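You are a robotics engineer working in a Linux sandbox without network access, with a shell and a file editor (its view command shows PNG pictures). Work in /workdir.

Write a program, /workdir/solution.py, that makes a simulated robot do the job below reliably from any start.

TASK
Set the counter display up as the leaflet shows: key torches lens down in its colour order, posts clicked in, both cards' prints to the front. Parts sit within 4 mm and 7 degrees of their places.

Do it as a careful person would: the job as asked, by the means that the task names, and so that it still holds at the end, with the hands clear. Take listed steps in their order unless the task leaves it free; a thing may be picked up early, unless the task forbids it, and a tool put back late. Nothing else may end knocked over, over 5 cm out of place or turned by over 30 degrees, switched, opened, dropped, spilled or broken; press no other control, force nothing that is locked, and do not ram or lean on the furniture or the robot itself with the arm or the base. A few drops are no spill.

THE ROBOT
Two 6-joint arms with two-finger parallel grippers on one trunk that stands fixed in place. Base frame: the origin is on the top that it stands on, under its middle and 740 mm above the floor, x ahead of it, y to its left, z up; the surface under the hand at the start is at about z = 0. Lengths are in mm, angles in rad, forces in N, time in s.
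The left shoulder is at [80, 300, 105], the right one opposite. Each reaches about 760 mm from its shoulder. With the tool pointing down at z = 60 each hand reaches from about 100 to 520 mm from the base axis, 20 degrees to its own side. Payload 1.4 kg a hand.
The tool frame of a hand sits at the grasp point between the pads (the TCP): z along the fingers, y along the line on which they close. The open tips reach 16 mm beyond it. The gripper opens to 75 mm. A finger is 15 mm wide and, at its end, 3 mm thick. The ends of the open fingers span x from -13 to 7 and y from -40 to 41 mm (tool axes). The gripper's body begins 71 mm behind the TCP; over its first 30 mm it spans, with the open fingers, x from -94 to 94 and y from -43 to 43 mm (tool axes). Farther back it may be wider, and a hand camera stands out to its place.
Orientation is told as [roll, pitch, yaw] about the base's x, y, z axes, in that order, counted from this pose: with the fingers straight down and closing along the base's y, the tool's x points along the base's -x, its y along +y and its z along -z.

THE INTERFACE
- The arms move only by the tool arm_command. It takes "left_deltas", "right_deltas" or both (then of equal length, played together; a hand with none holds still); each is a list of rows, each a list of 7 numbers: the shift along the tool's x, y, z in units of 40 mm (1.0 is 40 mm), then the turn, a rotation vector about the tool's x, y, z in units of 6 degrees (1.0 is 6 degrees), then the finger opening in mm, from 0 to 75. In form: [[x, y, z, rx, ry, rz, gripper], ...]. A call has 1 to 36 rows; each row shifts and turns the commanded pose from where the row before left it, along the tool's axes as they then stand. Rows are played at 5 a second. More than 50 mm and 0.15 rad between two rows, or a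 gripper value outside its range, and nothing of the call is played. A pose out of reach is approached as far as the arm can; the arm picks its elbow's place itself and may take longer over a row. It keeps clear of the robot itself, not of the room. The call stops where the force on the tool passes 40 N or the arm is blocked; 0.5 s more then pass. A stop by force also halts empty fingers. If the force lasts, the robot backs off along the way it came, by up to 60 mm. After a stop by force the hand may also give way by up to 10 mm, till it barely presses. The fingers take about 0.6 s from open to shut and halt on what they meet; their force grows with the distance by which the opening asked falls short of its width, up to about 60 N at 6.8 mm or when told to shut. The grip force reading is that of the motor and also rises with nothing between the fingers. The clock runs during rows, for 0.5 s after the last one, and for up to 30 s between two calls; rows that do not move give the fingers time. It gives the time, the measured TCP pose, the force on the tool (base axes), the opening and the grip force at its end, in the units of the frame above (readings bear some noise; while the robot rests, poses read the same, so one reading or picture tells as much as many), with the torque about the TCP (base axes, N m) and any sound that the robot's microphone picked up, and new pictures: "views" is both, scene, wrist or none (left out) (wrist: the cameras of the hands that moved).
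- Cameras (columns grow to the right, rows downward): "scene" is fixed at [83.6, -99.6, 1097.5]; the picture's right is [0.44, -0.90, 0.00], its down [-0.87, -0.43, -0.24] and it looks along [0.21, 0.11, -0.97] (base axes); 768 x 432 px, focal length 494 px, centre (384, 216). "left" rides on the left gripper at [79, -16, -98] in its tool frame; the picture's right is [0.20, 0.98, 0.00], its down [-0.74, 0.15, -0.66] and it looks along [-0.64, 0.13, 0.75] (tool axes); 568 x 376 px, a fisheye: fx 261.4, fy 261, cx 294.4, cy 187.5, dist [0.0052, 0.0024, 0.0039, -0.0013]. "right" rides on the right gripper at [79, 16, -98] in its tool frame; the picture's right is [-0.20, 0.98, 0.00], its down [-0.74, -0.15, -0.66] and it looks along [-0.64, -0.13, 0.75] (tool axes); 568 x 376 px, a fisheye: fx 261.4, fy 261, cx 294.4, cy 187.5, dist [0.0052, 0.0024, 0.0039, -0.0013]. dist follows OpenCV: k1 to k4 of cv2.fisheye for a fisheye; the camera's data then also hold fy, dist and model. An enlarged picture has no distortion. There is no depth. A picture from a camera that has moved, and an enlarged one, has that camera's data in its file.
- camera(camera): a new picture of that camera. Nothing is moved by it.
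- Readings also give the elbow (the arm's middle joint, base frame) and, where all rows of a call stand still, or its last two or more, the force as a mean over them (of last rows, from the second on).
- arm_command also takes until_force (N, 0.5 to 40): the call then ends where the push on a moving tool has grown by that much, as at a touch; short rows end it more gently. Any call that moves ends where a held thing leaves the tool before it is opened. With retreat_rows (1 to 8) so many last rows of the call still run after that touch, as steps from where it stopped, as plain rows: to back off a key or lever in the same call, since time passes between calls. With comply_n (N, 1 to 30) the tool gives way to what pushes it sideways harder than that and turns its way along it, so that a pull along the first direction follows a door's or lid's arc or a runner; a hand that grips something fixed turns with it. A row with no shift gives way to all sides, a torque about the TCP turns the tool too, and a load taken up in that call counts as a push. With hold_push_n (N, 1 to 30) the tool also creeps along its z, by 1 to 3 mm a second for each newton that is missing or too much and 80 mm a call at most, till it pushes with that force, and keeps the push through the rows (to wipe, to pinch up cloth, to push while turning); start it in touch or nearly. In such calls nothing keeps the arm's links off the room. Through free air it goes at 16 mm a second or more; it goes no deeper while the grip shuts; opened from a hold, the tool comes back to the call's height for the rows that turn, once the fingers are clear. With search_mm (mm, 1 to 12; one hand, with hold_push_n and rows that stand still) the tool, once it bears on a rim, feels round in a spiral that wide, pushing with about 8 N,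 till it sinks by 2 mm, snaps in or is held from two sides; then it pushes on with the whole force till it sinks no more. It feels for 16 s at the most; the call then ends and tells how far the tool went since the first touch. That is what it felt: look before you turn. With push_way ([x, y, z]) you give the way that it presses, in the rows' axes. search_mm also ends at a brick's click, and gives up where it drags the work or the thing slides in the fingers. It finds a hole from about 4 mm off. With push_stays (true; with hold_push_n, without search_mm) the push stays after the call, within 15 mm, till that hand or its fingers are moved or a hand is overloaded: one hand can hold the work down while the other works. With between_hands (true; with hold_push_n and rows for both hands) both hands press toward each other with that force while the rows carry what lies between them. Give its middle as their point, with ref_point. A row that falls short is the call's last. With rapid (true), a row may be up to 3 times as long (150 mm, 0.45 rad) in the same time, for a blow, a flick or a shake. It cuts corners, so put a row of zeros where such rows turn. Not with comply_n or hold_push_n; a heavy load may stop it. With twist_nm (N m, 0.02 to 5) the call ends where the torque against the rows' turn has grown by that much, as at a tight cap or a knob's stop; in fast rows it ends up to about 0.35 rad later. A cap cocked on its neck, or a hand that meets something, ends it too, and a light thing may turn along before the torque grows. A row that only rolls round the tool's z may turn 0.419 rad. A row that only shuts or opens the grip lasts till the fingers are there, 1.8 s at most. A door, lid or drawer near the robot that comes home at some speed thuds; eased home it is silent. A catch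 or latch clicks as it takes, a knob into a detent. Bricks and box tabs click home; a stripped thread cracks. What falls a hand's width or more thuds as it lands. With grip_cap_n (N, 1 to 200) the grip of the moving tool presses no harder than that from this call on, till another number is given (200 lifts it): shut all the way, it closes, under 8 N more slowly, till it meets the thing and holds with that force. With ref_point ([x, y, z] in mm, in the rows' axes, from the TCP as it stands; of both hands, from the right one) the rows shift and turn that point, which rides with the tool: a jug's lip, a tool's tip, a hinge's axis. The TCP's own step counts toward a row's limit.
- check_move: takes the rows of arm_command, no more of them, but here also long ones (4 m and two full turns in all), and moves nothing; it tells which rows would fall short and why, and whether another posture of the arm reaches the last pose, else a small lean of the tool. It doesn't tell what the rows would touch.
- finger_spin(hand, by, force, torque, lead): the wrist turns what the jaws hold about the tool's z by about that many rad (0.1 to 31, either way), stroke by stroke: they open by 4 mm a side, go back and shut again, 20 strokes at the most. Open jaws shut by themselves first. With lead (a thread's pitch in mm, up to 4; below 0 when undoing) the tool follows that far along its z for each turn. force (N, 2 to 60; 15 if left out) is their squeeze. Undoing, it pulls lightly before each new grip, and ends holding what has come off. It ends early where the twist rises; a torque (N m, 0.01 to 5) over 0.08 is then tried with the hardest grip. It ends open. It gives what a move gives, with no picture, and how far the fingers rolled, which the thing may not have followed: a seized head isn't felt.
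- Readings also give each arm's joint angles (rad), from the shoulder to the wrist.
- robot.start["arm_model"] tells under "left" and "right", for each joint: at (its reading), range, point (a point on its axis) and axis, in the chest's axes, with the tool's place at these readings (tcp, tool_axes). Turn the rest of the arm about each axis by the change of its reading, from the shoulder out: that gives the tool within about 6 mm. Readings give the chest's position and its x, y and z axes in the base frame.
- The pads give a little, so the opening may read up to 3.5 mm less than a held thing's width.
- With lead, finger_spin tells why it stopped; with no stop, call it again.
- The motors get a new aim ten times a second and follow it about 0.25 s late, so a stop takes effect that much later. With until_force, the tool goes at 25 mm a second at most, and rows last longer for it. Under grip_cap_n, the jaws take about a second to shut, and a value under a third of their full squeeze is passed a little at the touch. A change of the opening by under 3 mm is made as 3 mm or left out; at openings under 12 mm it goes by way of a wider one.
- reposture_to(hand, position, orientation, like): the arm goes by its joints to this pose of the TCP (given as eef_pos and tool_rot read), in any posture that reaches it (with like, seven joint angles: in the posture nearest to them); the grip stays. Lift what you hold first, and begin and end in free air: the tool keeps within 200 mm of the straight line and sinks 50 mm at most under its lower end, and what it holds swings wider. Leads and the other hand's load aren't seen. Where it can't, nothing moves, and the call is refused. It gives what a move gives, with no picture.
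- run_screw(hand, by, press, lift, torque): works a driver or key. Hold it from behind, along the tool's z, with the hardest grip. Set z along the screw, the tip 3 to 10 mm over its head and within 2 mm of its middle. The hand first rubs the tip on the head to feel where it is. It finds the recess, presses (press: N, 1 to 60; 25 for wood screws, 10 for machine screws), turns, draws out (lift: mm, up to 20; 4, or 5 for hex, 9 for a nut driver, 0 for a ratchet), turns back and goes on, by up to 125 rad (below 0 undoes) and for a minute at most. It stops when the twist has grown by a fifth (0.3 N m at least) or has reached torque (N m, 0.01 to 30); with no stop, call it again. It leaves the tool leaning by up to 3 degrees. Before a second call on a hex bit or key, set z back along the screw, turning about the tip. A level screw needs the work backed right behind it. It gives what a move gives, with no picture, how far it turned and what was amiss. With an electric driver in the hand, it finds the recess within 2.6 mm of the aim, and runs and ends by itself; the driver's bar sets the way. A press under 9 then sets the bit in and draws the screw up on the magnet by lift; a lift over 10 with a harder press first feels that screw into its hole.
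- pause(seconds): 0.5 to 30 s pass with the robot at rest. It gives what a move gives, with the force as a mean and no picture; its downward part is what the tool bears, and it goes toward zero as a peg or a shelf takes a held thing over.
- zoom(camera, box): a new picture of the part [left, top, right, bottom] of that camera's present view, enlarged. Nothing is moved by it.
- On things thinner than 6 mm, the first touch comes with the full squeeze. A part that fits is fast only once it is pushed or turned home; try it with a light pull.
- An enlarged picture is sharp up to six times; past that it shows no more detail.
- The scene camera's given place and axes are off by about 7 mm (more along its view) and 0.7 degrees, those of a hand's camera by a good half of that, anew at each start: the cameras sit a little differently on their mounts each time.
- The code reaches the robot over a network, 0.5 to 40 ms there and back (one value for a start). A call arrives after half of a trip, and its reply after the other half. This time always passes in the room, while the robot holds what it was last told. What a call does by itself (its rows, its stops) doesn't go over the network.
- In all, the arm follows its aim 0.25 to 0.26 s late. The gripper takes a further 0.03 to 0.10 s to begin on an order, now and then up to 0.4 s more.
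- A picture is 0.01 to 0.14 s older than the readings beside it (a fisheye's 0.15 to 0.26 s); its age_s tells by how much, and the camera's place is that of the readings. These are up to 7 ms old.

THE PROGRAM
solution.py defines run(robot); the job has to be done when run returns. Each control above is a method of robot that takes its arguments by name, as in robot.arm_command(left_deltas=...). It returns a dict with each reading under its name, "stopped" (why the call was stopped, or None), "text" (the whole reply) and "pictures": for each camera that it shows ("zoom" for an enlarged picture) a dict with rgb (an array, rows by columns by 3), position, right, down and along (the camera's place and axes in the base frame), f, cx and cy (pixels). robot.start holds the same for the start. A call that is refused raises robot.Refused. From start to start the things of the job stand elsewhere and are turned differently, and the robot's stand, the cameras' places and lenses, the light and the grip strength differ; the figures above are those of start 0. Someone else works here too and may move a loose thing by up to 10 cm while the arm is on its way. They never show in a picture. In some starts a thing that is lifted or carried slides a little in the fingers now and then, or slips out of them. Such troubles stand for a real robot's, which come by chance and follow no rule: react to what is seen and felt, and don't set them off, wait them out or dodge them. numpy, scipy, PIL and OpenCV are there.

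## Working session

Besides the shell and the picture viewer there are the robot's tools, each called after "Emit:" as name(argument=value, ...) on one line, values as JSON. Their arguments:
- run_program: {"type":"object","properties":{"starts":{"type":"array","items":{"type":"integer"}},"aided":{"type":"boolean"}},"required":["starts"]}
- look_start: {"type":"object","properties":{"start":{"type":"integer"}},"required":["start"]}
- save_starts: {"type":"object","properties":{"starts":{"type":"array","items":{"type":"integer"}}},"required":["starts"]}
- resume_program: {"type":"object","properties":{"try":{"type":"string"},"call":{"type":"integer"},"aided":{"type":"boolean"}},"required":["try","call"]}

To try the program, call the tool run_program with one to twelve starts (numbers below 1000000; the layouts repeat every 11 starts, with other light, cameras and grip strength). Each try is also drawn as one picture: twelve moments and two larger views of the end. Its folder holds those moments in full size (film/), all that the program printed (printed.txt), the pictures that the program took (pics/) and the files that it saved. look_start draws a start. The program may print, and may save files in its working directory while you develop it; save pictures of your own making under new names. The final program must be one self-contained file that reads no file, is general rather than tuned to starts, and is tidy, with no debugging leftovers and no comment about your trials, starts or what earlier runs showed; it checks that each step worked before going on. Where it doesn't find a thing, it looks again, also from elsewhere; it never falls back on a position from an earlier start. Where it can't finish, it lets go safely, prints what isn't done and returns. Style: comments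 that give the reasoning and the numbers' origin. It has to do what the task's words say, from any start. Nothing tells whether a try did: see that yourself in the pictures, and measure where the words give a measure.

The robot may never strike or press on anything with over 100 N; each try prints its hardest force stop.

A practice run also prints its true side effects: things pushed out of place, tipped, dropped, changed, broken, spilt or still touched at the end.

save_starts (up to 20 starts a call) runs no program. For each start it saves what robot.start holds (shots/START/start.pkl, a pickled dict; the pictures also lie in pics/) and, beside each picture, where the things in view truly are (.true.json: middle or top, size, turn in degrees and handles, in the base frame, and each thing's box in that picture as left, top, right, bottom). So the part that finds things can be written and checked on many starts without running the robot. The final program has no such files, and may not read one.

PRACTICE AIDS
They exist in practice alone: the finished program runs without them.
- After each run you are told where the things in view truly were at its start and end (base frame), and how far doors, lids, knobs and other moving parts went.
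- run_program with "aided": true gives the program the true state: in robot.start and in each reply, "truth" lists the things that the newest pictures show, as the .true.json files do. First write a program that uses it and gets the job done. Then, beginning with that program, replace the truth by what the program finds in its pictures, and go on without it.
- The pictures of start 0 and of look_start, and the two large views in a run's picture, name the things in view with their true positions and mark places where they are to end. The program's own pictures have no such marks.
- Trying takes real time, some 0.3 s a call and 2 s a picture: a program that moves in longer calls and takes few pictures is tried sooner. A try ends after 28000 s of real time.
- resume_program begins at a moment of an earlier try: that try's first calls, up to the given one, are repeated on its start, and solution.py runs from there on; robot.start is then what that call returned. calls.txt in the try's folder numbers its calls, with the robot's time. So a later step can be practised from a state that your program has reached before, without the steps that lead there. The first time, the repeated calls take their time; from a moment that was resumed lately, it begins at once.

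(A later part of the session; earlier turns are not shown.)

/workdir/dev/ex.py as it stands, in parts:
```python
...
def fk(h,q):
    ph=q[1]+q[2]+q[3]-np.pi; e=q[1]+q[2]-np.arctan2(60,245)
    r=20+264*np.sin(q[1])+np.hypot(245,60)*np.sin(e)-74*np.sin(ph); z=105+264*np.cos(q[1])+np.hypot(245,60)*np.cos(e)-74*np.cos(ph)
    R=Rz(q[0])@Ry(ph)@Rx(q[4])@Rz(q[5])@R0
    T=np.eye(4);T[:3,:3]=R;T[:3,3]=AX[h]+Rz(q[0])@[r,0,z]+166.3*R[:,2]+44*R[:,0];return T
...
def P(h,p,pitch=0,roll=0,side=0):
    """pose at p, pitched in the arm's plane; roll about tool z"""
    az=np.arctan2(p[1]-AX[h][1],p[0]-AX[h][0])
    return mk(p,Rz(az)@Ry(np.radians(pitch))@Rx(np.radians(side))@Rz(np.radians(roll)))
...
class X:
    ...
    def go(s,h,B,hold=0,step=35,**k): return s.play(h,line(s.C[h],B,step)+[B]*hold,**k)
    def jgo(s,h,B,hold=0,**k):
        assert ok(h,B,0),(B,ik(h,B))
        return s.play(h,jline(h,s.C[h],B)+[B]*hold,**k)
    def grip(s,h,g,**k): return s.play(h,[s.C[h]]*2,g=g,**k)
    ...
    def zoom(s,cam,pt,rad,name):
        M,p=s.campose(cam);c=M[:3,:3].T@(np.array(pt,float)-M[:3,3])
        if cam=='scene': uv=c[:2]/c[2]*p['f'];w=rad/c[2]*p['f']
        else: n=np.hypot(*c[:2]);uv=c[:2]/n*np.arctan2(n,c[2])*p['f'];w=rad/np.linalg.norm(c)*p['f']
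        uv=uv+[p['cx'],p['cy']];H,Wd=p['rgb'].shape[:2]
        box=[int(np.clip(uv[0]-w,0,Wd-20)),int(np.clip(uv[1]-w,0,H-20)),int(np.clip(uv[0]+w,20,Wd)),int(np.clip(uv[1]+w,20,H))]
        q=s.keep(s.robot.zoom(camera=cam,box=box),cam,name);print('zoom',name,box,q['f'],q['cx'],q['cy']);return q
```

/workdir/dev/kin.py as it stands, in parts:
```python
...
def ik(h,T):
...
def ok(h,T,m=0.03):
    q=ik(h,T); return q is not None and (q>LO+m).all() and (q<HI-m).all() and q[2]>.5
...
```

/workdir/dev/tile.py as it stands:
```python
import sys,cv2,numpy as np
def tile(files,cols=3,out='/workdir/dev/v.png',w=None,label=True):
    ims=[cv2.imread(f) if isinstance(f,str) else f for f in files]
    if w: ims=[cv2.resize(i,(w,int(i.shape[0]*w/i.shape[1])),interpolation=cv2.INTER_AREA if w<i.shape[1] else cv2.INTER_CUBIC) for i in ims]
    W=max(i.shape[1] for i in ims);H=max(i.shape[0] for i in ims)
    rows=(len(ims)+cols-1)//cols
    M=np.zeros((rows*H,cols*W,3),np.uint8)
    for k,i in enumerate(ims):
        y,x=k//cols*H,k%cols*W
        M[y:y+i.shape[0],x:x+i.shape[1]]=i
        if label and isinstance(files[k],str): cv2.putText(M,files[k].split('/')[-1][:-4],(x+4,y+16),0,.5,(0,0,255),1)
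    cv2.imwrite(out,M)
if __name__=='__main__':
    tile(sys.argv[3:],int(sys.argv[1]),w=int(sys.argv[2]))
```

View /workdir/dev/v.png

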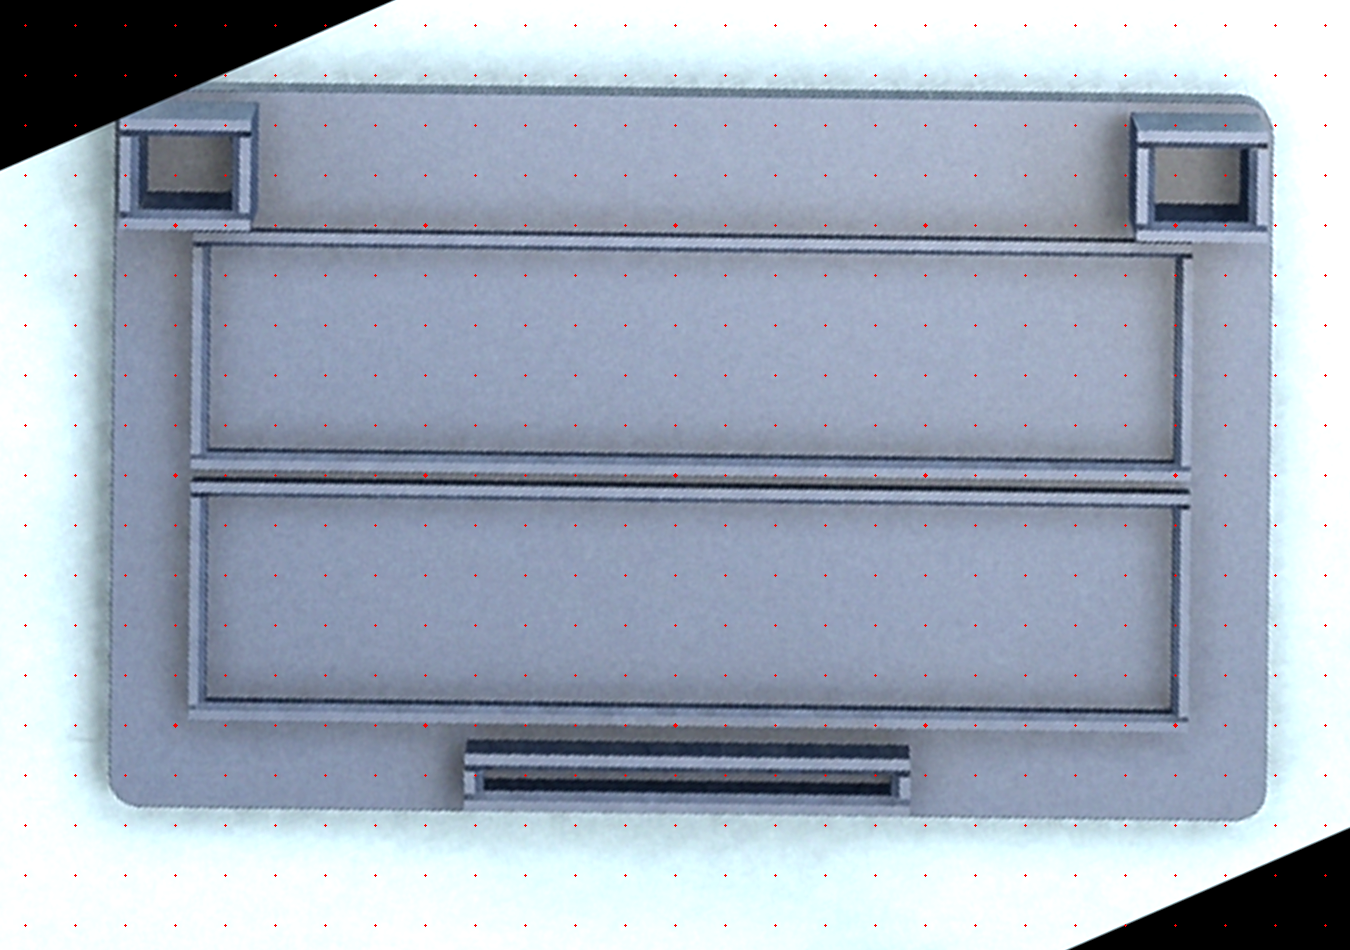

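```bash
cd /workdir; cat > src/a_geom.py <<'E'
import itertools

import cv2
import numpy as np
from scipy import ndimage
from scipy.spatial import ConvexHull
from scipy.spatial.transform import Rotation

# ----------------------------------------------------------------------------
# Poses: 4 x 4 matrices, mm and rad
# ----------------------------------------------------------------------------
DEG = np.pi / 180
UP = np.array([0.0, 0.0, 1.0])
inv = np.linalg.inv
norm = np.linalg.norm


def shift(x=0.0, y=0.0, z=0.0):
    T = np.eye(4)
    T[:3, 3] = x, y, z
    return T


def turn(x=0.0, y=0.0, z=0.0):
    """Rotation by the vector (x, y, z), by Rodrigues' formula."""
    T = np.eye(4)
    T[:3, :3] = cv2.Rodrigues(np.array([x, y, z], float))[0]
    return T


def on_table(x, y, yaw, z=0.0):
    return shift(x, y, z) @ turn(z=yaw)


def from_vector(d):
    return shift(*d[:3]) @ turn(*d[3:])


def to_vector(T):
    return np.r_[T[:3, 3], Rotation.from_matrix(T[:3, :3]).as_rotvec()]


def between(A, B, t):
    """The pose a part t of the way from A to B, on a straight line."""
    return A @ from_vector(t * to_vector(inv(A) @ B))


def apply(T, points):
    return np.asarray(points, float) @ T[:3, :3].T + T[:3, 3]


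def unit(v):
    return v / np.maximum(norm(v, axis=-1, keepdims=True), 1e-12)


def wrap(a):
    return (a + np.pi) % (2 * np.pi) - np.pi


def yaw_of(T):
    return np.arctan2(T[1, 0] - T[0, 1], T[0, 0] + T[1, 1])


def lean_of(T):
    return np.arccos(np.clip(T[2, 2], -1, 1))


def apart(A, B):
    """Distance and angle between two poses."""
    d = to_vector(inv(A) @ B)
    return norm(d[:3]), norm(d[3:])


class Piece:
    """A convex solid of one colour: its planes, and its edges with their two faces."""

    def __init__(self, corners, colour):
        self.corners = np.array(corners, float)
        self.colour = np.log(np.array(colour, float))
        hull = ConvexHull(self.corners)
        eq = hull.equations
        self.planes = eq[np.unique(eq.round(4) + 0.0, axis=0, return_index=True)[1]]
        edges = [(np.delete(hull.simplices[a], k), eq[[a, b]])
                 for a in range(len(eq)) for k, b in enumerate(hull.neighbors[a])
                 if a < b and eq[a, :3] @ eq[b, :3] < 0.99999]
        self.edges = np.array([e[0] for e in edges])
        self.faces = np.array([e[1] for e in edges])


class Shape:
    """A union of convex pieces."""

    def __init__(self, pieces):
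        self.pieces = pieces
        self.corners = np.vstack([p.corners for p in pieces])
        first = np.cumsum([0] + [len(p.corners) for p in pieces])
        self.first = first[:-1]
        self.edges = np.vstack([p.edges + k for p, k in zip(pieces, first)])
        self.faces = np.vstack([p.faces for p in pieces])
        self.low, self.high = self.corners.min(0), self.corners.max(0)
        self.box = np.array(list(itertools.product(*zip(self.low, self.high))))


class Frame:
    """A pose that rides on a parent's; with a shape it is a thing."""

    def __init__(self, local, parent=None, shape=None, name=""):
        self.local, self.parent, self.shape, self.name = local, parent, shape, name

    @property
    def pose(self):
        return self.local if self.parent is None else self.parent.pose @ self.local

    def put(self, pose, parent=None):
        self.parent = parent
        self.local = pose if parent is None else inv(parent.pose) @ pose

    def rides_on(self, other):
        return self is other or (self.parent is not None and self.parent.rides_on(other))
E
cat > src/c_fit.py <<'E'
# ----------------------------------------------------------------------------
# Fitting shapes to the edges in pictures
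# ----------------------------------------------------------------------------
class View:
    """A picture without distortion, and the frame of its camera (z along the view)."""

    def __init__(self, picture, camera):
        self.rgb, self.camera, self.f = picture["rgb"], camera, picture["f"]
        # The centre is told from the picture's corner, pixels are counted from their middle.
        self.centre = np.array([picture["cx"], picture["cy"]]) - 0.5
        self.size = np.array(self.rgb.shape[1::-1])
        # In logarithms an edge on the dark base counts as much as one on a white step.
        self.log = np.log(cv2.GaussianBlur(self.rgb.astype(np.float32), (0, 0), 0.7) + 12)

    def pixels(self, points):
        c = apply(inv(self.camera.pose), points)
        return c[..., :2] / np.maximum(c[..., 2:], 1.0) * self.f + self.centre

    def rays(self, pixels):
        xy = (np.asarray(pixels, float) - self.centre) / self.f
        return np.concatenate([xy, np.ones_like(xy[..., :1])], -1) @ self.camera.pose[:3, :3].T

    def on_level(self, pixels, z):
        eye, rays = self.camera.pose[:3, 3], self.rays(pixels)
        return eye + rays * (z - eye[2]) / np.minimum(rays[..., 2:], -1e-6)

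    def holds(self, pixels, margin=0):
        return ((pixels >= margin) & (pixels <= self.size - 1 - margin)).all(-1)

    def sample(self, image, pixels):
        p = pixels.astype(np.float32)
        return cv2.remap(image, p[..., 0], p[..., 1], cv2.INTER_LINEAR, borderMode=cv2.BORDER_REPLICATE)


def cast(view, pixels, things):
    """What the model shows at these pixels: depth, thing (-1: the table), normal, log colour."""
    eye, rays = view.camera.pose[:3, 3], view.rays(pixels)
    depth = np.minimum(-eye[2] / np.minimum(rays[:, 2], -1e-6), 1e4) + 3
    owner = np.full(len(rays), -1)
    normal = np.tile(UP, (len(rays), 1))
    colour = np.tile(np.log(TABLE), (len(rays), 1))
    for i, thing in enumerate(things):
        T, shape = thing.pose, thing.shape
        uv = view.pixels(apply(T, shape.corners))
        low, high = np.minimum.reduceat(uv, shape.first), np.maximum.reduceat(uv, shape.first)
        near = np.flatnonzero(((pixels >= low.min(0)) & (pixels <= high.max(0))).all(1))
        if not len(near):
            continue
        origin, local, at = apply(inv(T), eye), rays[near] @ T[:3, :3], pixels[near]
        for piece, lo, hi in zip(shape.pieces, low, high):
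            k = np.flatnonzero((at[:, 0] >= lo[0]) & (at[:, 0] <= hi[0]) & (at[:, 1] >= lo[1]) & (at[:, 1] <= hi[1]))
            if not len(k):
                continue
            slope = local[k] @ piece.planes[:, :3].T
            slope[slope == 0] = 1e-12
            t = -(piece.planes[:, :3] @ origin + piece.planes[:, 3]) / slope
            enters = np.where(slope < 0, t, -np.inf)
            first, k = enters.max(1), near[k]
            hit = (first < np.where(slope > 0, t, np.inf).min(1)) & (first > 0) & (first < depth[k])
            k = k[hit]
            depth[k], owner[k], colour[k] = first[hit], i, piece.colour
            normal[k] = piece.planes[enters[hit].argmax(1), :3] @ T[:3, :3].T
    return depth, owner, normal, colour


class Marks:
    """Points on the edges of a thing that a view should show, with the contrast expected across each."""

    def __init__(self, view, thing, scene, outline=False, count=350):
        self.view, self.thing = view, thing
        shape, T = thing.shape, thing.pose
        facing = shape.faces[..., :3] @ apply(inv(T), view.camera.pose[:3, 3]) + shape.faces[..., 3] > 0
        sharp = (shape.faces[:, 0, :3] * shape.faces[:, 1, :3]).sum(1) < np.cos(24 * DEG)
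        edges = shape.edges[(facing[:, 0] != facing[:, 1]) | (facing[:, 0] & sharp)]
        ends = view.pixels(apply(T, shape.corners))[edges]
        length = np.minimum(norm(ends[:, 1] - ends[:, 0], axis=1), 2000)
        along = np.cumsum(length)
        at = np.arange(1.0, along[-1], max(2.5, along[-1] / (12 * count)))
        k = np.searchsorted(along, at)
        edges, t = edges[k], ((along[k] - at) / length[k])[:, None]
        across = unit(ends[k, 1] - ends[k, 0])[:, ::-1] * [1, -1]
        points = shape.corners[edges[:, 0]] * t + shape.corners[edges[:, 1]] * (1 - t)
        depth = apply(inv(view.camera.pose) @ T, points)[:, 2]
        uv = view.pixels(apply(T, points))
        k = np.flatnonzero(view.holds(uv, 4) & (depth > 20))
        k = k[::max(1, len(k) // (3 * count))]
        # An edge shows where the two rays beside it meet different surfaces and nothing lies before it.
        scene = [thing] + [other for other in scene if other is not thing]
        (d0, o0, n0, c0), (d1, o1, n1, c1) = (cast(view, uv[k] + s * across[k], scene) for s in (-0.4, 0.4))
        slack = 0.4 + 3 * depth[k] / view.f
        shows = (np.minimum(d0, d1) > depth[k] - slack) & ((o0 == 0) | (o1 == 0))
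        border = norm(c1 - c0, axis=1) > 0.05
        shows &= border if outline else border | ((n0 * n1).sum(1) < np.cos(24 * DEG))
        # Light comes from above: an upright face is about two thirds as bright as a level one.
        contrast = c1 - c0 + 0.4 * (n1[:, 2:] - n0[:, 2:])
        keep = np.flatnonzero(shows)
        keep = keep[::max(1, round(len(keep) / count))]
        self.contrast, self.border = contrast[keep], border[keep]
        k = k[keep]
        self.points, self.across, self.depth = points[k], across[k], depth[k]
        self.edges, self.t = edges[k], t[k]

    def search(self, reach):
        """Finds the picture's edge for each point, within reach (mm) across the model's edge."""
        view = self.view
        uv = view.pixels(apply(self.thing.pose, self.points))
        self.scale = self.depth / view.f
        self.reach = np.clip(reach / self.scale, 2.0, 90)[:, None]
        self.target, self.weight = uv, np.zeros(len(uv))
        if not len(uv):
            return
        steps = np.arange(-np.ceil(self.reach.max()) - 2, np.ceil(self.reach.max()) + 2.1, 0.5)
        line = uv[:, None] + steps[:, None] * self.across[:, None]
        side = self.across[:, None, ::-1] * [1, -1]
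        profile = sum(view.sample(view.log, line + s * side) for s in (-1.5, 0, 1.5)) / 3
        rise, steps = profile[:, 4:] - profile[:, :-4], steps[2:-2]
        expected = norm(self.contrast, axis=1, keepdims=True)
        signed = (rise * unit(self.contrast)[:, None]).sum(2)
        strength = np.where(expected > 0.45, signed, norm(rise, axis=2))
        # Contrast beyond what is expected earns nothing, so a foreign edge nearby does not win by it.
        score = np.minimum(strength, 0.5 * np.maximum(expected, 0.4)) * np.exp(-(steps / self.reach) ** 2)
        peak = (strength >= np.roll(strength, 1, 1)) & (strength > np.roll(strength, -1, 1))
        score *= peak & (np.abs(steps) <= self.reach) & view.holds(line[:, 2:-2], 1)
        best, i = np.clip(score.argmax(1), 1, len(steps) - 2), np.arange(len(uv))
        a, b, c = strength[i, best - 1], strength[i, best], strength[i, best + 1]
        offset = steps[best] + np.clip(0.25 * (c - a) / np.maximum(2 * b - a - c, 1e-6), -0.3, 0.3)
        self.target = uv + offset[:, None] * self.across
        self.weight = (score[i, best] > 0) * np.clip((b - 0.04 - 0.08 * expected[:, 0]) / 0.08, 0, 1)

    def misses(self):
        """Pixels from each point to its edge, and their change with a twist of the thing (room's axes)."""
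        view, C = self.view, self.view.camera.pose
        X = apply(self.thing.pose, self.points)
        c = apply(inv(C), X)
        xy = c[:, :2] / c[:, 2:]
        miss = ((xy * view.f + view.centre - self.target) * self.across).sum(1)
        g = (np.c_[self.across, -(self.across * xy).sum(1)] * view.f / c[:, 2:]) @ C[:3, :3].T
        return miss, np.c_[g, np.cross(X, g)]

    def agreement(self, tolerance=0.4):
        """For each point: does it lie on an edge of the picture?"""
        if not len(self.points):
            return np.zeros(0, bool)
        return (self.weight > 0.3) & (np.abs(self.misses()[0]) < 0.8 + tolerance / self.scale)


def twist_map(T):
    """Takes a small step in a frame's own axes to a twist in the room's."""
    R, p = T[:3, :3], T[:3, 3]
    return np.block([[R, np.cross(p, R.T).T], [np.zeros((3, 3)), R]])


def spread(xy, z, lean, yaw):
    """How far a frame may be off in its own axes (mm, degrees); 0 holds it fast."""
    return np.array([xy, xy, z, lean * DEG, lean * DEG, yaw * DEG])


def fit(sights, free, scene, reaches=(6, 3, 1.5, 0.8), count=350):
    """Moves the free frames ({frame: spread}) till the (view, thing) pairs in sights match the pictures.

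    Wide searches use only edges between different colours, which cannot be mistaken for a rib beside them.
    Returns the marks of the last round; each free frame is left with the covariance of its pose."""
    frames = list(free)
    start = [f.local.copy() for f in frames]
    prior = np.concatenate([1 / np.maximum(free[f], 1e-7) ** 2 for f in frames])
    for reach in reaches:
        marks = [Marks(view, thing, scene, reach > 1.6, count) for view, thing in sights]
        for _ in range(2):
            for m in marks:
                m.search(reach)
            for width in (0.6, 0.3, 0.2):
                H = np.diag(prior)
                g = prior * np.concatenate([to_vector(inv(s) @ f.local) for s, f in zip(start, frames)])
                for m in marks:
                    if not len(m.points):
                        continue
                    miss, J = m.misses()
                    J = np.hstack([J @ twist_map(f.pose) * (m.thing.rides_on(f) - m.view.camera.rides_on(f))
                                   for f in frames])
                    # Neighbouring points err alike, so each counts as if it were good to 1 px and 0.4 mm only.
                    w = m.weight / (1 + (miss / (0.4 + width * reach / m.scale)) ** 2) ** 2
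                    w /= 1 + (0.4 / m.scale) ** 2
                    H += J.T @ (J * w[:, None])
                    g += J.T @ (w * miss)
                for f, step in zip(frames, np.linalg.solve(H, -g).reshape(-1, 6)):
                    f.local = f.local @ from_vector(step)
    covariance = inv(H)
    for i, f in enumerate(frames):
        f.covariance = covariance[6 * i:6 * i + 6, 6 * i:6 * i + 6]
    return marks


def match(marks, thing=None, tolerance=0.4):
    """The share of a thing's points that lie on edges; 0 where too little of it shows."""
    hits = np.concatenate([np.zeros(0, bool)] + [m.agreement(tolerance) for m in marks if thing in (None, m.thing)])
    return hits.mean() if len(hits) >= 15 else 0.0
E
cat > dev/par.py <<'E'
"""parametric shapes + geometry identification (dev only)"""
import pickle,sys
exec(open('/workdir/src/a_geom.py').read())
TABLE=np.array([135.,155,168]);NAVY=(75,80,105);WHITE=(215,212,200);GREY=(135,135,133);BLACK=(62,62,60)
exec(open('/workdir/src/c_fit.py').read())
np.set_printoptions(precision=2,suppress=True,linewidth=200)
def box(x0,x1,y0,y1,z0,z1): return np.array(list(itertools.product((x0,x1),(y0,y1),(z0,z1))),float)
def collar(x,y,hx,hy,wall,z0,z1,cw,ch):
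    out=[]
    prof=[(0,z0),(wall,z0),(wall,z1),(cw,z1),(0,z1-ch)]
    for s in(1,-1):
        out.append([(x+e*(hx+wall),y+s*(hy+u),z) for u,z in prof for e in(1,-1)])
        out.append([(x+s*(hx+u),y+e*hy,z) for u,z in prof for e in(1,-1)])
    return out
def plate(hx,hy,r,z,n=4,y=0):
    return [(sx*(hx-r+r*np.cos(a)),y+sy*(hy-r+r*np.sin(a)),h) for sx in(1,-1) for sy in(1,-1) for a in np.linspace(0,np.pi/2,n+1) for h in(0,z)]
def ring(x,ri,ro,z0,z1,cw,ch,n=24):
    prof=[(ri,z0),(ro,z0),(ro,z1),(ri+cw,z1),(ri,z1-ch)];k=1/(1-(np.pi/n)**2/3)
    return [[(x+k*r*np.cos(a),k*r*np.sin(a),z) for r,z in prof for a in(2*np.pi*i/n,2*np.pi*(i+1)/n)] for i in range(n)]
def load(path):
    p=pickle.load(open(path,'rb'));M=np.eye(4);M[:3,:3]=Rotation.from_matrix(np.array([p['right'],p['down'],p['along']]).T).as_matrix();M[:3,3]=p['position']
    v=View(p,Frame(M));v.read=M.copy();v.p=p;v.name=path;return v
def draw(v,marks,gain=1,scale=1):
    im=np.clip(v.rgb[:,:,::-1]*float(gain),0,255).astype(np.uint8)
    if scale!=1: im=cv2.resize(im,None,fx=scale,fy=scale,interpolation=cv2.INTER_CUBIC)
    for m in marks:
        if m.view is not v or not len(m.points): continue
        uv=v.pixels(apply(m.thing.pose,m.points));ok=m.agreement() if hasattr(m,'weight') else np.ones(len(uv),bool)
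        for p,o in zip(uv,ok): cv2.circle(im,tuple(np.round(((p+.5)*scale-.5)*16).astype(int)),12,(0,255,0) if o else (0,0,255),-1,cv2.LINE_AA,4)
    return im
def identify(gen,par,vary,things,sights,free,scene,reaches=(1.5,1,.7,.5,.4),sig=2.,count=900):
    """gen: {thing: fn(par)->[(corners,colour)]}"""
    par=dict(par);p0=dict(par);frames=list(free);start=[f.local.copy() for f in frames]
    prior=np.r_[np.concatenate([1/np.maximum(free[f],1e-7)**2 for f in frames]),np.full(len(vary),1/sig**2)]
    cor=lambda t,q:np.vstack([np.array(c,float) for c,_ in gen[t](q)])
    for reach in reaches:
        for t in gen: t.shape=Shape([Piece(c,k) for c,k in gen[t](par)])
        marks=[Marks(v,t,scene,reach>1.6,count) for v,t in sights]
        D={t:np.array([(cor(t,{**par,k:par[k]+.01})-cor(t,par))/.01 for k in vary]) for t in gen}
        for m in marks: m.search(reach)
        for width in(.6,.4,.3,.2):
            H=np.diag(prior);g=prior*np.r_[np.concatenate([to_vector(inv(s)@f.local) for s,f in zip(start,frames)]),[par[k]-p0[k] for k in vary]]
            for m in marks:
                if not len(m.points): continue
                if m.thing in gen:
                    c=cor(m.thing,par);m.points=c[m.edges[:,0]]*m.t+c[m.edges[:,1]]*(1-m.t)
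                miss,J=m.misses();Jp=np.zeros((len(miss),len(vary)))
                if m.thing in gen:
                    d=D[m.thing];dp=d[:,m.edges[:,0]]*m.t+d[:,m.edges[:,1]]*(1-m.t);Jp=(dp*(J[:,:3]@m.thing.pose[:3,:3])).sum(2).T
                J=np.hstack([J@twist_map(f.pose)*(m.thing.rides_on(f)-m.view.camera.rides_on(f)) for f in frames]+[Jp])
                w=m.weight/(1+(miss/(.4+width*reach/m.scale))**2)**2/(1+(.2/m.scale)**2)
                H+=J.T@(J*w[:,None]);g+=J.T@(w*miss)
            st=np.linalg.solve(H,-g)
            for i,f in enumerate(frames): f.local=f.local@from_vector(st[6*i:6*i+6])
            for i,k in enumerate(vary): par[k]+=st[6*len(frames)+i]
    sd=np.sqrt(np.diag(inv(H)))[6*len(frames):]
    print(' '.join('%s=%.2f(%.2f)'%(k,par[k],s) for k,s in zip(vary,sd)))
    for t in gen: t.shape=Shape([Piece(c,k) for c,k in gen[t](par)])
    marks=[Marks(v,t,scene,False,count) for v,t in sights]
    for m in marks: m.search(.6)
    return par,marks
def mkshape(l): return Shape([Piece(c,k) for c,k in l])
def base_gen(p):
    L=[plate(116,72,p['r'],p['t'])]
    for y in(p['y1'],p['y2']): L+=collar(0,y,p['px'],p['py'],p['pw'],p['t'],p['ph'],p['pcw'],p['pch'])
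    for s in(1,-1): L+=collar(s*p['sx'],p['sy'],p['shx'],p['shy'],p['sw'],p['t'],p['sh'],p['scw'],p['sch'])
    L+=collar(0,p['cy'],p['chx'],p['chy'],p['cw'],p['t'],p['ch'],p['ccw'],p['cch'])
    return [(c,NAVY) for c in L]
BASE=dict(r=6,t=8,y1=20,y2=-30,px=96.6,py=20.6,pw=3.3,ph=12,pcw=1.2,pch=2,sx=101.5,sy=58,shx=9.3,shy=7.3,sw=4,sh=30,scw=1.5,sch=2.5,cy=-63,chx=40.8,chy=2,cw=3.5,ch=18,ccw=1.5,cch=2.5)
E
cat > dev/id1.py <<'E'
import sys;sys.path.insert(0,'/workdir/dev')
from par import *
from tile import tile
import time
d='/workdir/runs/005_start0/'
base=Frame(on_table(355,-84,93*DEG),shape=mkshape(base_gen(BASE)))
V={n:load(d+n+'.pkl') for n in 'sb sb0 sb1 sb2 sb3 sb4 base1 sock1 slot1 rack1'.split()}
for n in 'sb0 sb1 sb2 sb3 sb4'.split(): V[n].camera=V['sb'].camera
t=time.time()
for n in('sb','base1'):
    m=fit([(V[n],base)],{V[n].camera:spread(6,6,2,2)},[base],(12,8,6,3,1.5,.8));print(n,match(m),to_vector(V[n].camera.pose@inv(V[n].read))[3:]/DEG,V[n].camera.pose[:3,3]-V[n].read[:3,3],time.time()-t)
for n in('sock1','slot1','rack1'):
    V[n].camera.local=V[n].read@inv(V['base1'].read)@V['base1'].camera.pose
    m=fit([(V[n],base)],{V[n].camera:spread(3,3,.5,.5)},[base],(6,3,1.5,.8));print(n,match(m),to_vector(V[n].camera.pose@inv(V[n].read))[3:]/DEG,V[n].camera.pose[:3,3]-V[n].read[:3,3])
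S=[(v,base) for v in V.values()]
free={v.camera:spread(5,5,1,1) for v in V.values()}
par,m=identify({base:base_gen},BASE,list(BASE),[base],S,free,[base],(2,1.5,1.5,1,1,.7,.5,.4))
for n,v in V.items(): print(n,match([k for k in m if k.view is v]),to_vector(v.camera.pose@inv(v.read))[3:]/DEG,v.camera.pose[:3,3]-v.read[:3,3])
tile([draw(V[n],m,1.6) for n in('sb','base1','sock1','slot1')],2)
E
python3 dev/id1.py
```

```text
sb 0.9135135135135135 [-0.31  0.07  0.67] [6.2  0.09 0.72] 0.08467316627502441
base1 0.5023364485981309 [0.82 1.91 0.77] [  3.94 -20.46   8.33] 0.16220879554748535
sock1 0.27522935779816515 [1.96 1.   0.76] [-10.21 -16.96  10.5 ]
slot1 0.44554455445544555 [1.2  1.06 2.35] [ -5.88 -17.67   6.87]
rack1 0.46325878594249204 [1.69 1.03 0.42] [-13.08 -18.43   7.82]
r=6.15(0.26) t=9.84(0.17) y1=21.00(0.03) y2=-29.10(0.03) px=96.66(0.04) py=20.59(0.01) pw=3.15(0.02) ph=14.20(0.19) pcw=1.20(0.02) pch=1.26(0.07) sx=100.30(0.06) sy=59.67(0.10) shx=9.73(0.18) shy=7.06(0.18) sw=3.65(0.18) sh=30.81(0.43) scw=-0.01(0.19) sch=2.50(2.00) cy=-63.20(0.04) chx=40.63(0.09) chy=2.02(0.02) cw=3.72(0.04) ch=19.14(0.21) ccw=1.52(0.03) cch=1.84(0.08)
sb 0.9404517453798767 [-0.34 -0.61  0.61] [-7.73  0.69  0.06]
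sb0 0.941231343283582 [-0.34 -0.61  0.61] [-7.73  0.69  0.06]
sb1 0.9730603448275862 [-0.34 -0.61  0.61] [-7.73  0.69  0.06]
sb2 0.990301724137931 [-0.34 -0.61  0.61] [-7.73  0.69  0.06]
sb3 0.99609375 [-0.34 -0.61  0.61] [-7.73  0.69  0.06]
sb4 0.9929906542056075 [-0.34 -0.61  0.61] [-7.73  0.69  0.06]
base1 0.5022271714922049 [1.95 1.22 0.95] [  1.71 -25.06   4.19]
sock1 0.21292217327459617 [1.65 0.71 1.28] [-13.06 -15.19  14.58]
slot1 0.36025641025641025 [-0.45 -0.28  1.51] [ -8.46 -11.48   4.89]
rack1 0.5766423357664233 [ 1.45  1.59 -0.85] [-14.24 -14.41  12.44]
```

View /workdir/dev/v.png

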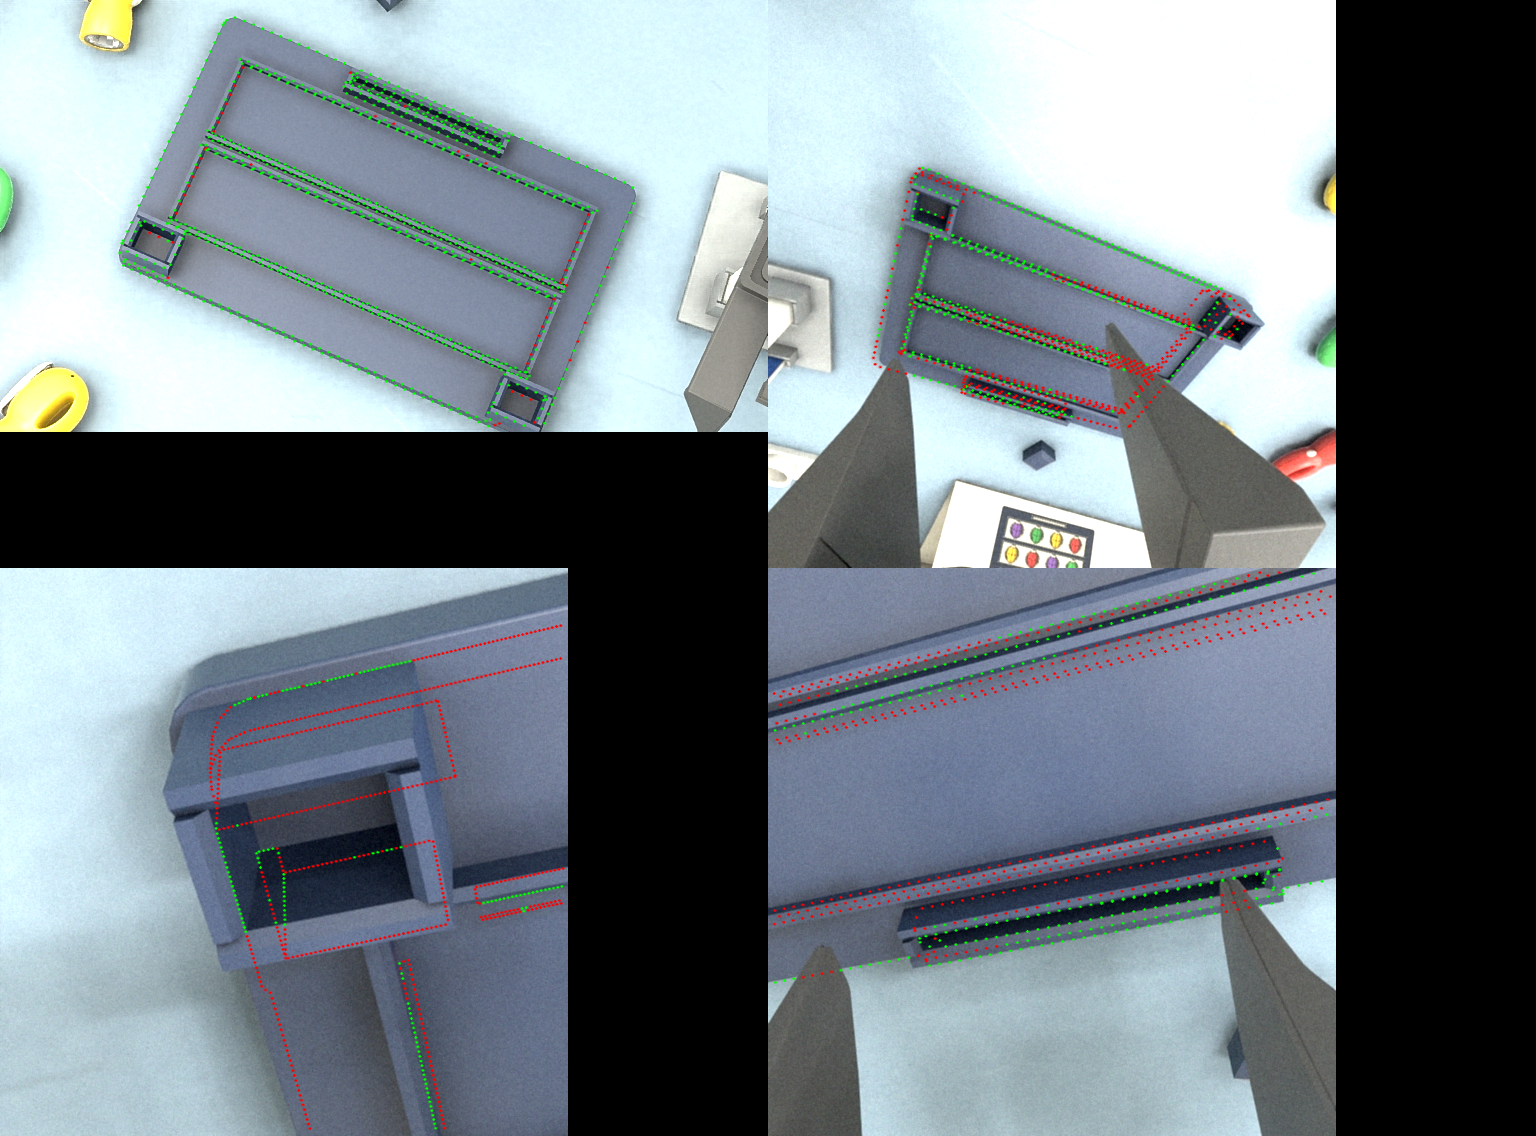

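```bash
cd /workdir; cat >> src/c_fit.py <<'E'


def seek(sights, free, scene, tries=4, finest=2.0):
    """Like fit, from far off: tries a grid of poses over the spreads and fits the best few of them."""
    frames = list(free)
    start = [f.local.copy() for f in frames]
    sigma = np.concatenate([free[f] for f in frames])
    marks = [m for m in (Marks(view, thing, scene, True, 120) for view, thing in sights) if len(m.points)]
    if not marks:
        return []

    def place(step):
        for f, s, d in zip(frames, start, (step * sigma).reshape(-1, 6)):
            f.local = s @ from_vector(d)

    def pixels(step):
        place(step)
        return np.vstack([m.view.pixels(apply(m.thing.pose, m.points)) for m in marks])

    # Only a few mixtures of the unknowns move the picture much; the grid runs along those.
    scale = np.concatenate([m.depth / m.view.f for m in marks])
    J = np.stack([pixels(0.01 * e) - pixels(-0.01 * e) for e in np.eye(len(sigma))], -1) / 0.02
    uv = pixels(0 * sigma)
    _, size, modes = np.linalg.svd((J * scale[:, None, None]).reshape(-1, len(sigma)), full_matrices=False)
    size /= np.sqrt(len(uv))
    pitch = finest
    while np.prod(2 * np.floor(2.6 * size / pitch) + 1) > 20000:
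        pitch *= 1.1
    counts = np.floor(2.6 * size / pitch)
    grid = np.array(list(itertools.product(*[np.arange(-n, n + 1) * pitch / max(s, 1e-9)
                                             for n, s in zip(counts, size)])))
    grid = grid[norm(grid, axis=1) < 3] @ modes
    score, first = -0.004 * (grid ** 2).sum(1), 0
    for m in marks:
        k = slice(first, first + len(m.points))
        first = k.stop
        blur = max(0.6 * pitch / np.median(scale[k]), 1.0)
        less = max(1.0, blur / 1.5)
        small = cv2.resize(m.view.log, None, fx=1 / less, fy=1 / less, interpolation=cv2.INTER_AREA)
        small = cv2.GaussianBlur(small, (0, 0), blur / less)
        slope = np.concatenate(np.gradient(small, axis=(1, 0)), 2) * blur / less * np.sqrt(2 * np.pi)
        slope = np.pad(slope, ((1, 1), (1, 1), (0, 0)))
        want = m.contrast / np.maximum(0.6 * (m.contrast ** 2).sum(1, keepdims=True), 0.05)
        want = (m.across[:, :, None] * want[:, None]).reshape(-1, 6).astype(np.float32)
        for part in np.array_split(np.arange(len(grid)), 1 + len(grid) // 2000):
            at = ((uv[k] + np.tensordot(grid[part], J[k], (1, 2)) + 0.5) / less + 1).astype(int)
            seen = slope[at[..., 1].clip(0, len(slope) - 1), at[..., 0].clip(0, slope.shape[1] - 1)]
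            score[part] += np.einsum("gpc,pc->gp", seen, want).clip(-0.3, 1).sum(1) / len(uv)
    best = (-np.inf, [], start)
    reaches = tuple(r for r in (2 * pitch, pitch) if r > 2.5) + (2.5, 1.5, 0.8)
    for _ in range(tries):
        if not np.isfinite(score.max()):
            break
        step = grid[score.argmax()]
        score[norm((grid - step) @ modes.T * size, axis=1) < 2.1 * pitch] = -np.inf
        place(step)
        result = fit(sights, free, scene, reaches, 200, start)
        moved = np.concatenate([to_vector(inv(s) @ f.local) for s, f in zip(start, frames)])
        worth = match(result) - 0.003 * ((moved / np.maximum(sigma, 1e-3)) ** 2).sum()
        if worth > best[0]:
            best = (worth, result, [f.local for f in frames])
        if worth > 0.85:
            break
    for f, local in zip(frames, best[2]):
        f.local = local
    return fit(sights, free, scene, (1.2, 0.7), start=start)
E
python3 - <<'E'
s=open('/workdir/src/c_fit.py').read()
s=s.replace("reaches=(6, 3, 1.5, 0.8), count=350):","reaches=(6, 3, 1.5, 0.8), count=350, start=None):").replace("""    start = [f.local.copy() for f in frames]
    prior""","""    start = start or [f.local.copy() for f in frames]
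    prior""")
open('/workdir/src/c_fit.py','w').write(s)
s=open('/workdir/dev/id1.py').read()
a=s.index("for n in('sb','base1')");b=s.index("S=[")
s=s[:a]+'''BASE.update(y1=21,y2=-29,px=96.6,py=20.6,pw=3.15,ph=12.3,sx=101,sy=59,cy=-63.2,chx=40.6,chy=2,cw=3.7,ch=17.3)
base.shape=mkshape(base_gen(BASE))
for n in('sb','base1','sock1','slot1','rack1'):
    if n not in('sb','base1'):V[n].camera.local=V[n].read@inv(V['base1'].read)@V['base1'].camera.pose
    m=seek([(V[n],base)],{V[n].camera:spread(8,8,2.5,2.5)},[base]);print(n,match(m),to_vector(V[n].camera.pose@inv(V[n].read))[3:]/DEG,V[n].camera.pose[:3,3]-V[n].read[:3,3],time.time()-t)
'''+s[b:]
s=s.replace("(2,1.5,1.5,1,1,.7,.5,.4)","(1.5,1,1,1,.7,.5,.4)")
open('/workdir/dev/id1.py','w').write(s)
E
python3 dev/id1.py
```

```text
sb 0.9757412398921833 [-0.26 -0.2   0.64] [ 0.02 -0.95  0.52] 0.1570298671722412
base1 0.6513157894736842 [-2.84  0.16 -0.17] [-1.63 -5.   -1.86] 0.3625483512878418
sock1 0.5977961432506887 [-0.63  0.59  0.71] [-3.32 -6.05  2.83] 0.5094954967498779
slot1 0.9209809264305178 [-3.31 -0.34 -0.44] [-2.83  1.44 -5.11] 0.664280891418457
rack1 0.823728813559322 [ 0.29  2.71 -0.69] [-0.05 -0.99 -5.83] 0.8403732776641846
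r=6.44(0.20) t=9.52(0.12) y1=20.95(0.03) y2=-29.11(0.03) px=96.64(0.03) py=20.58(0.01) pw=3.14(0.02) ph=14.08(0.14) pcw=1.20(0.01) pch=1.32(0.05) sx=100.01(0.04) sy=59.05(0.04) shx=9.21(0.03) shy=7.27(0.02) sw=3.59(0.03) sh=28.85(0.23) scw=1.50(0.03) sch=1.56(0.08) cy=-63.18(0.04) chx=40.61(0.07) chy=2.03(0.02) cw=3.69(0.03) ch=19.02(0.15) ccw=1.51(0.03) cch=1.62(0.07)
sb 0.9414634146341463 [-0.37 -0.43  0.61] [-4.24  1.29  0.88]
sb0 0.9626769626769627 [-0.37 -0.43  0.61] [-4.24  1.29  0.88]
sb1 0.9878665318503539 [-0.37 -0.43  0.61] [-4.24  1.29  0.88]
sb2 0.9892125134843581 [-0.37 -0.43  0.61] [-4.24  1.29  0.88]
sb3 0.9921773142112125 [-0.37 -0.43  0.61] [-4.24  1.29  0.88]
sb4 0.9894982497082847 [-0.37 -0.43  0.61] [-4.24  1.29  0.88]
base1 0.7474849094567404 [-3.31  0.33 -0.34] [-1.81 -2.29  2.19]
sock1 0.8391304347826087 [-3.09  0.86 -0.11] [-1.21  1.66 -0.74]
slot1 0.9479882237487733 [-3.36  0.52 -0.44] [-0.74  1.55 -1.97]
rack1 0.8746048472075869 [-0.59  2.38 -0.74] [-2.73  2.12 -1.04]
```

View /workdir/dev/v.png

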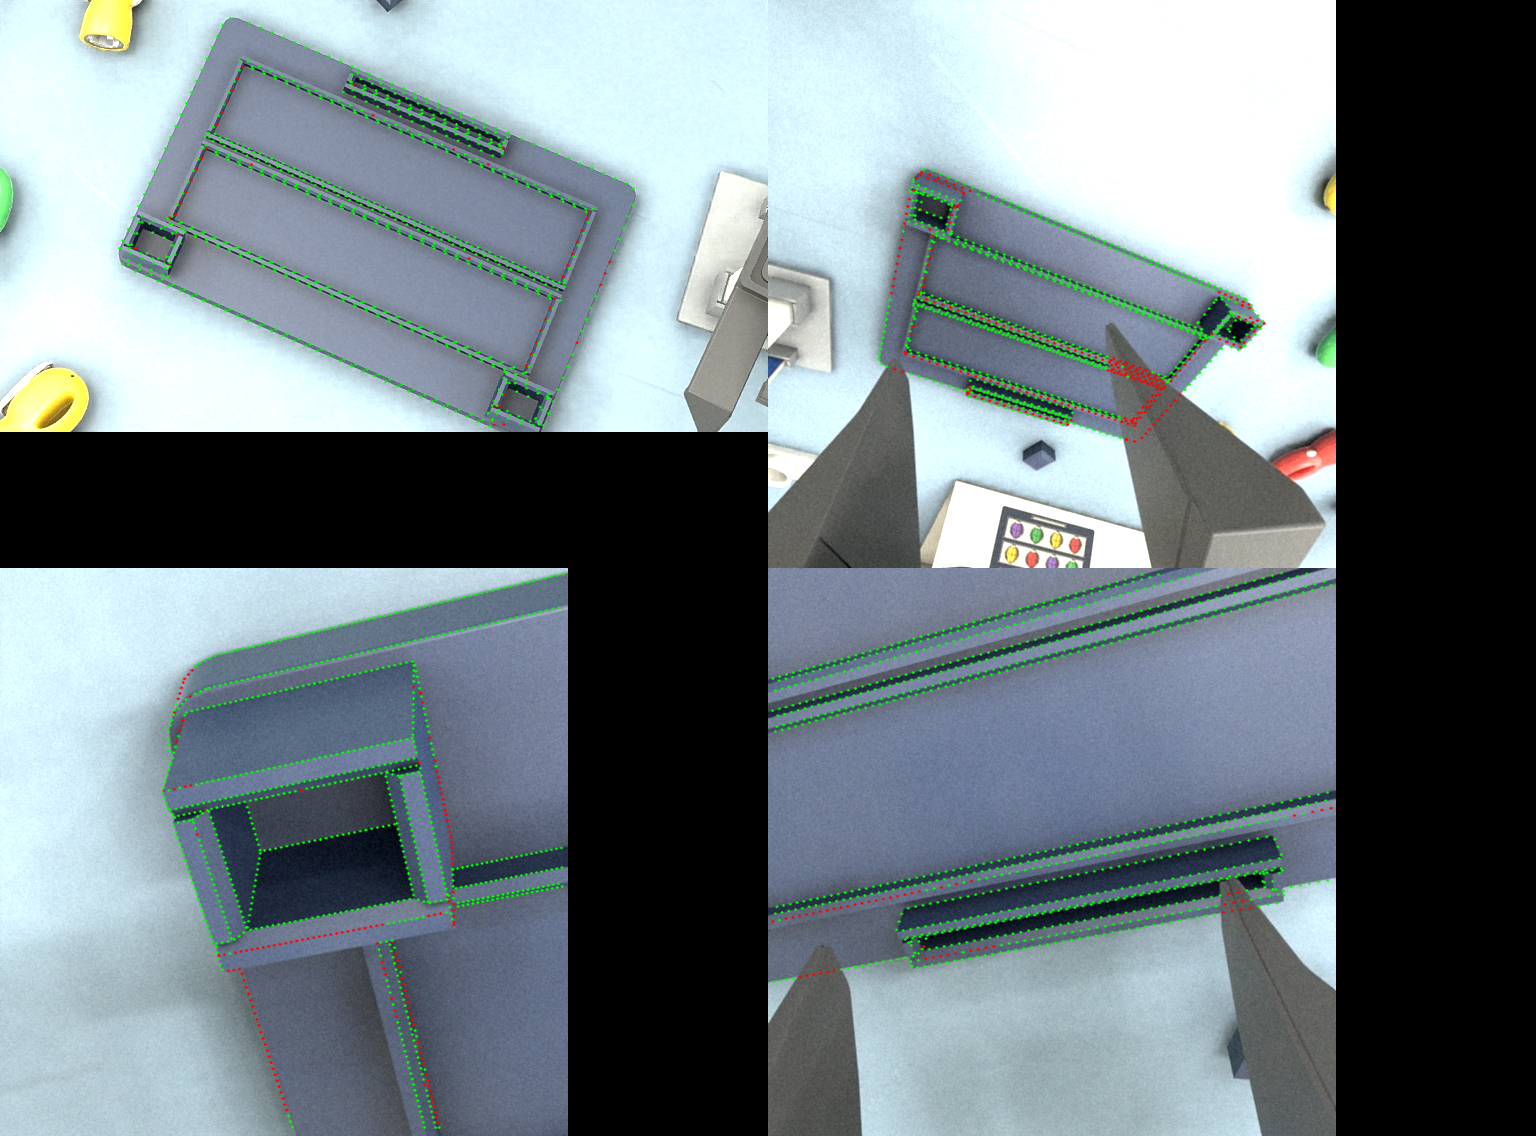

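```bash
cd /workdir; cat > solution.py <<'E'
import sys; sys.path.insert(0,'/workdir/dev')
from ex import *
def run(robot):
    x=X(robot);L,R='left','right'
    rng=np.random.default_rng(1)
    c=np.array([355,-84,10.])
    x.zoom('scene',c,130,'s')
    def poses(h,n):
        out=[]
        while len(out)<n:
            p=np.array([rng.uniform(230,430),rng.uniform(-150,80),rng.uniform(70,230)])
            T=P(h,p,rng.uniform(-45,12),rng.uniform(-115,115),rng.uniform(-30,30))
            if not ok(h,T,.06): continue
            cam=T@[79,16 if h==R else -16,-98,1]; d=T[:3,:3].T@(c-cam[:3]); d/=np.linalg.norm(d)
            if cam[2]<110 or cam[1]<-190: continue
            a=np.degrees(np.arctan2(-d[0],d[2]))
            if not(5<a<38 and abs(d[1])<.45): continue
            out.append(T)
        out.sort(key=lambda T:ik(h,T)[5])
        return out
    x.go(R,P(R,[290,-297,170],-3))
    x.jgo(R,P(R,[270,-170,170],-3))
    for i,T in enumerate(poses(R,26)):
        x.jgo(R,T,hold=4); x.zoom(R,c,130,f'r{i:02d}')
    x.jgo(R,P(R,[270,-170,170],-3))
    # same pose from different sides: play and friction
    T=P(R,[330,-110,120],-5)
    for i,(j,s) in enumerate([(j,s) for j in range(6) for s in(1,-1)]):
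        q=ik(R,T);q[j]+=s*.07
        x.jgo(R,fk(R,q),hold=1,quiet=True); x.jgo(R,T,hold=4); x.zoom(R,c,100,f'b{i:02d}')
    x.jgo(R,P(R,[250,-200,170],-3));x.jgo(R,P(R,[250,-300,170],-3))
    x.jgo(L,P(L,[330,200,170],-8))
    for i,T in enumerate(poses(L,22)):
        x.jgo(L,T,hold=4); x.zoom(L,c,130,f'l{i:02d}')
    # own fingers
    x.jgo(L,P(L,[300,420,150],0),hold=2)
    for g in (75,50,25,0):
        x.grip(L,g);x.grip(L,g); x.keep(robot.zoom(camera=L,box=[110,110,480,376]),L,f'fl{g}')
    x.jgo(R,P(R,[180,-540,150],0),hold=2)
    for g in (75,50,25,0):
        x.grip(R,g);x.grip(R,g); x.keep(robot.zoom(camera=R,box=[110,110,480,376]),R,f'fr{g}')
    for b in ([-50,-50,300,200],[200,-100,400,100],[280,150,300,170]):
        try: p=robot.zoom(camera=R,box=b)['pictures']['zoom'];print(b,p['f'],p['cx'],p['cy'])
        except robot.Refused as e: print(b,e)
E
```

```text
(no output)
```

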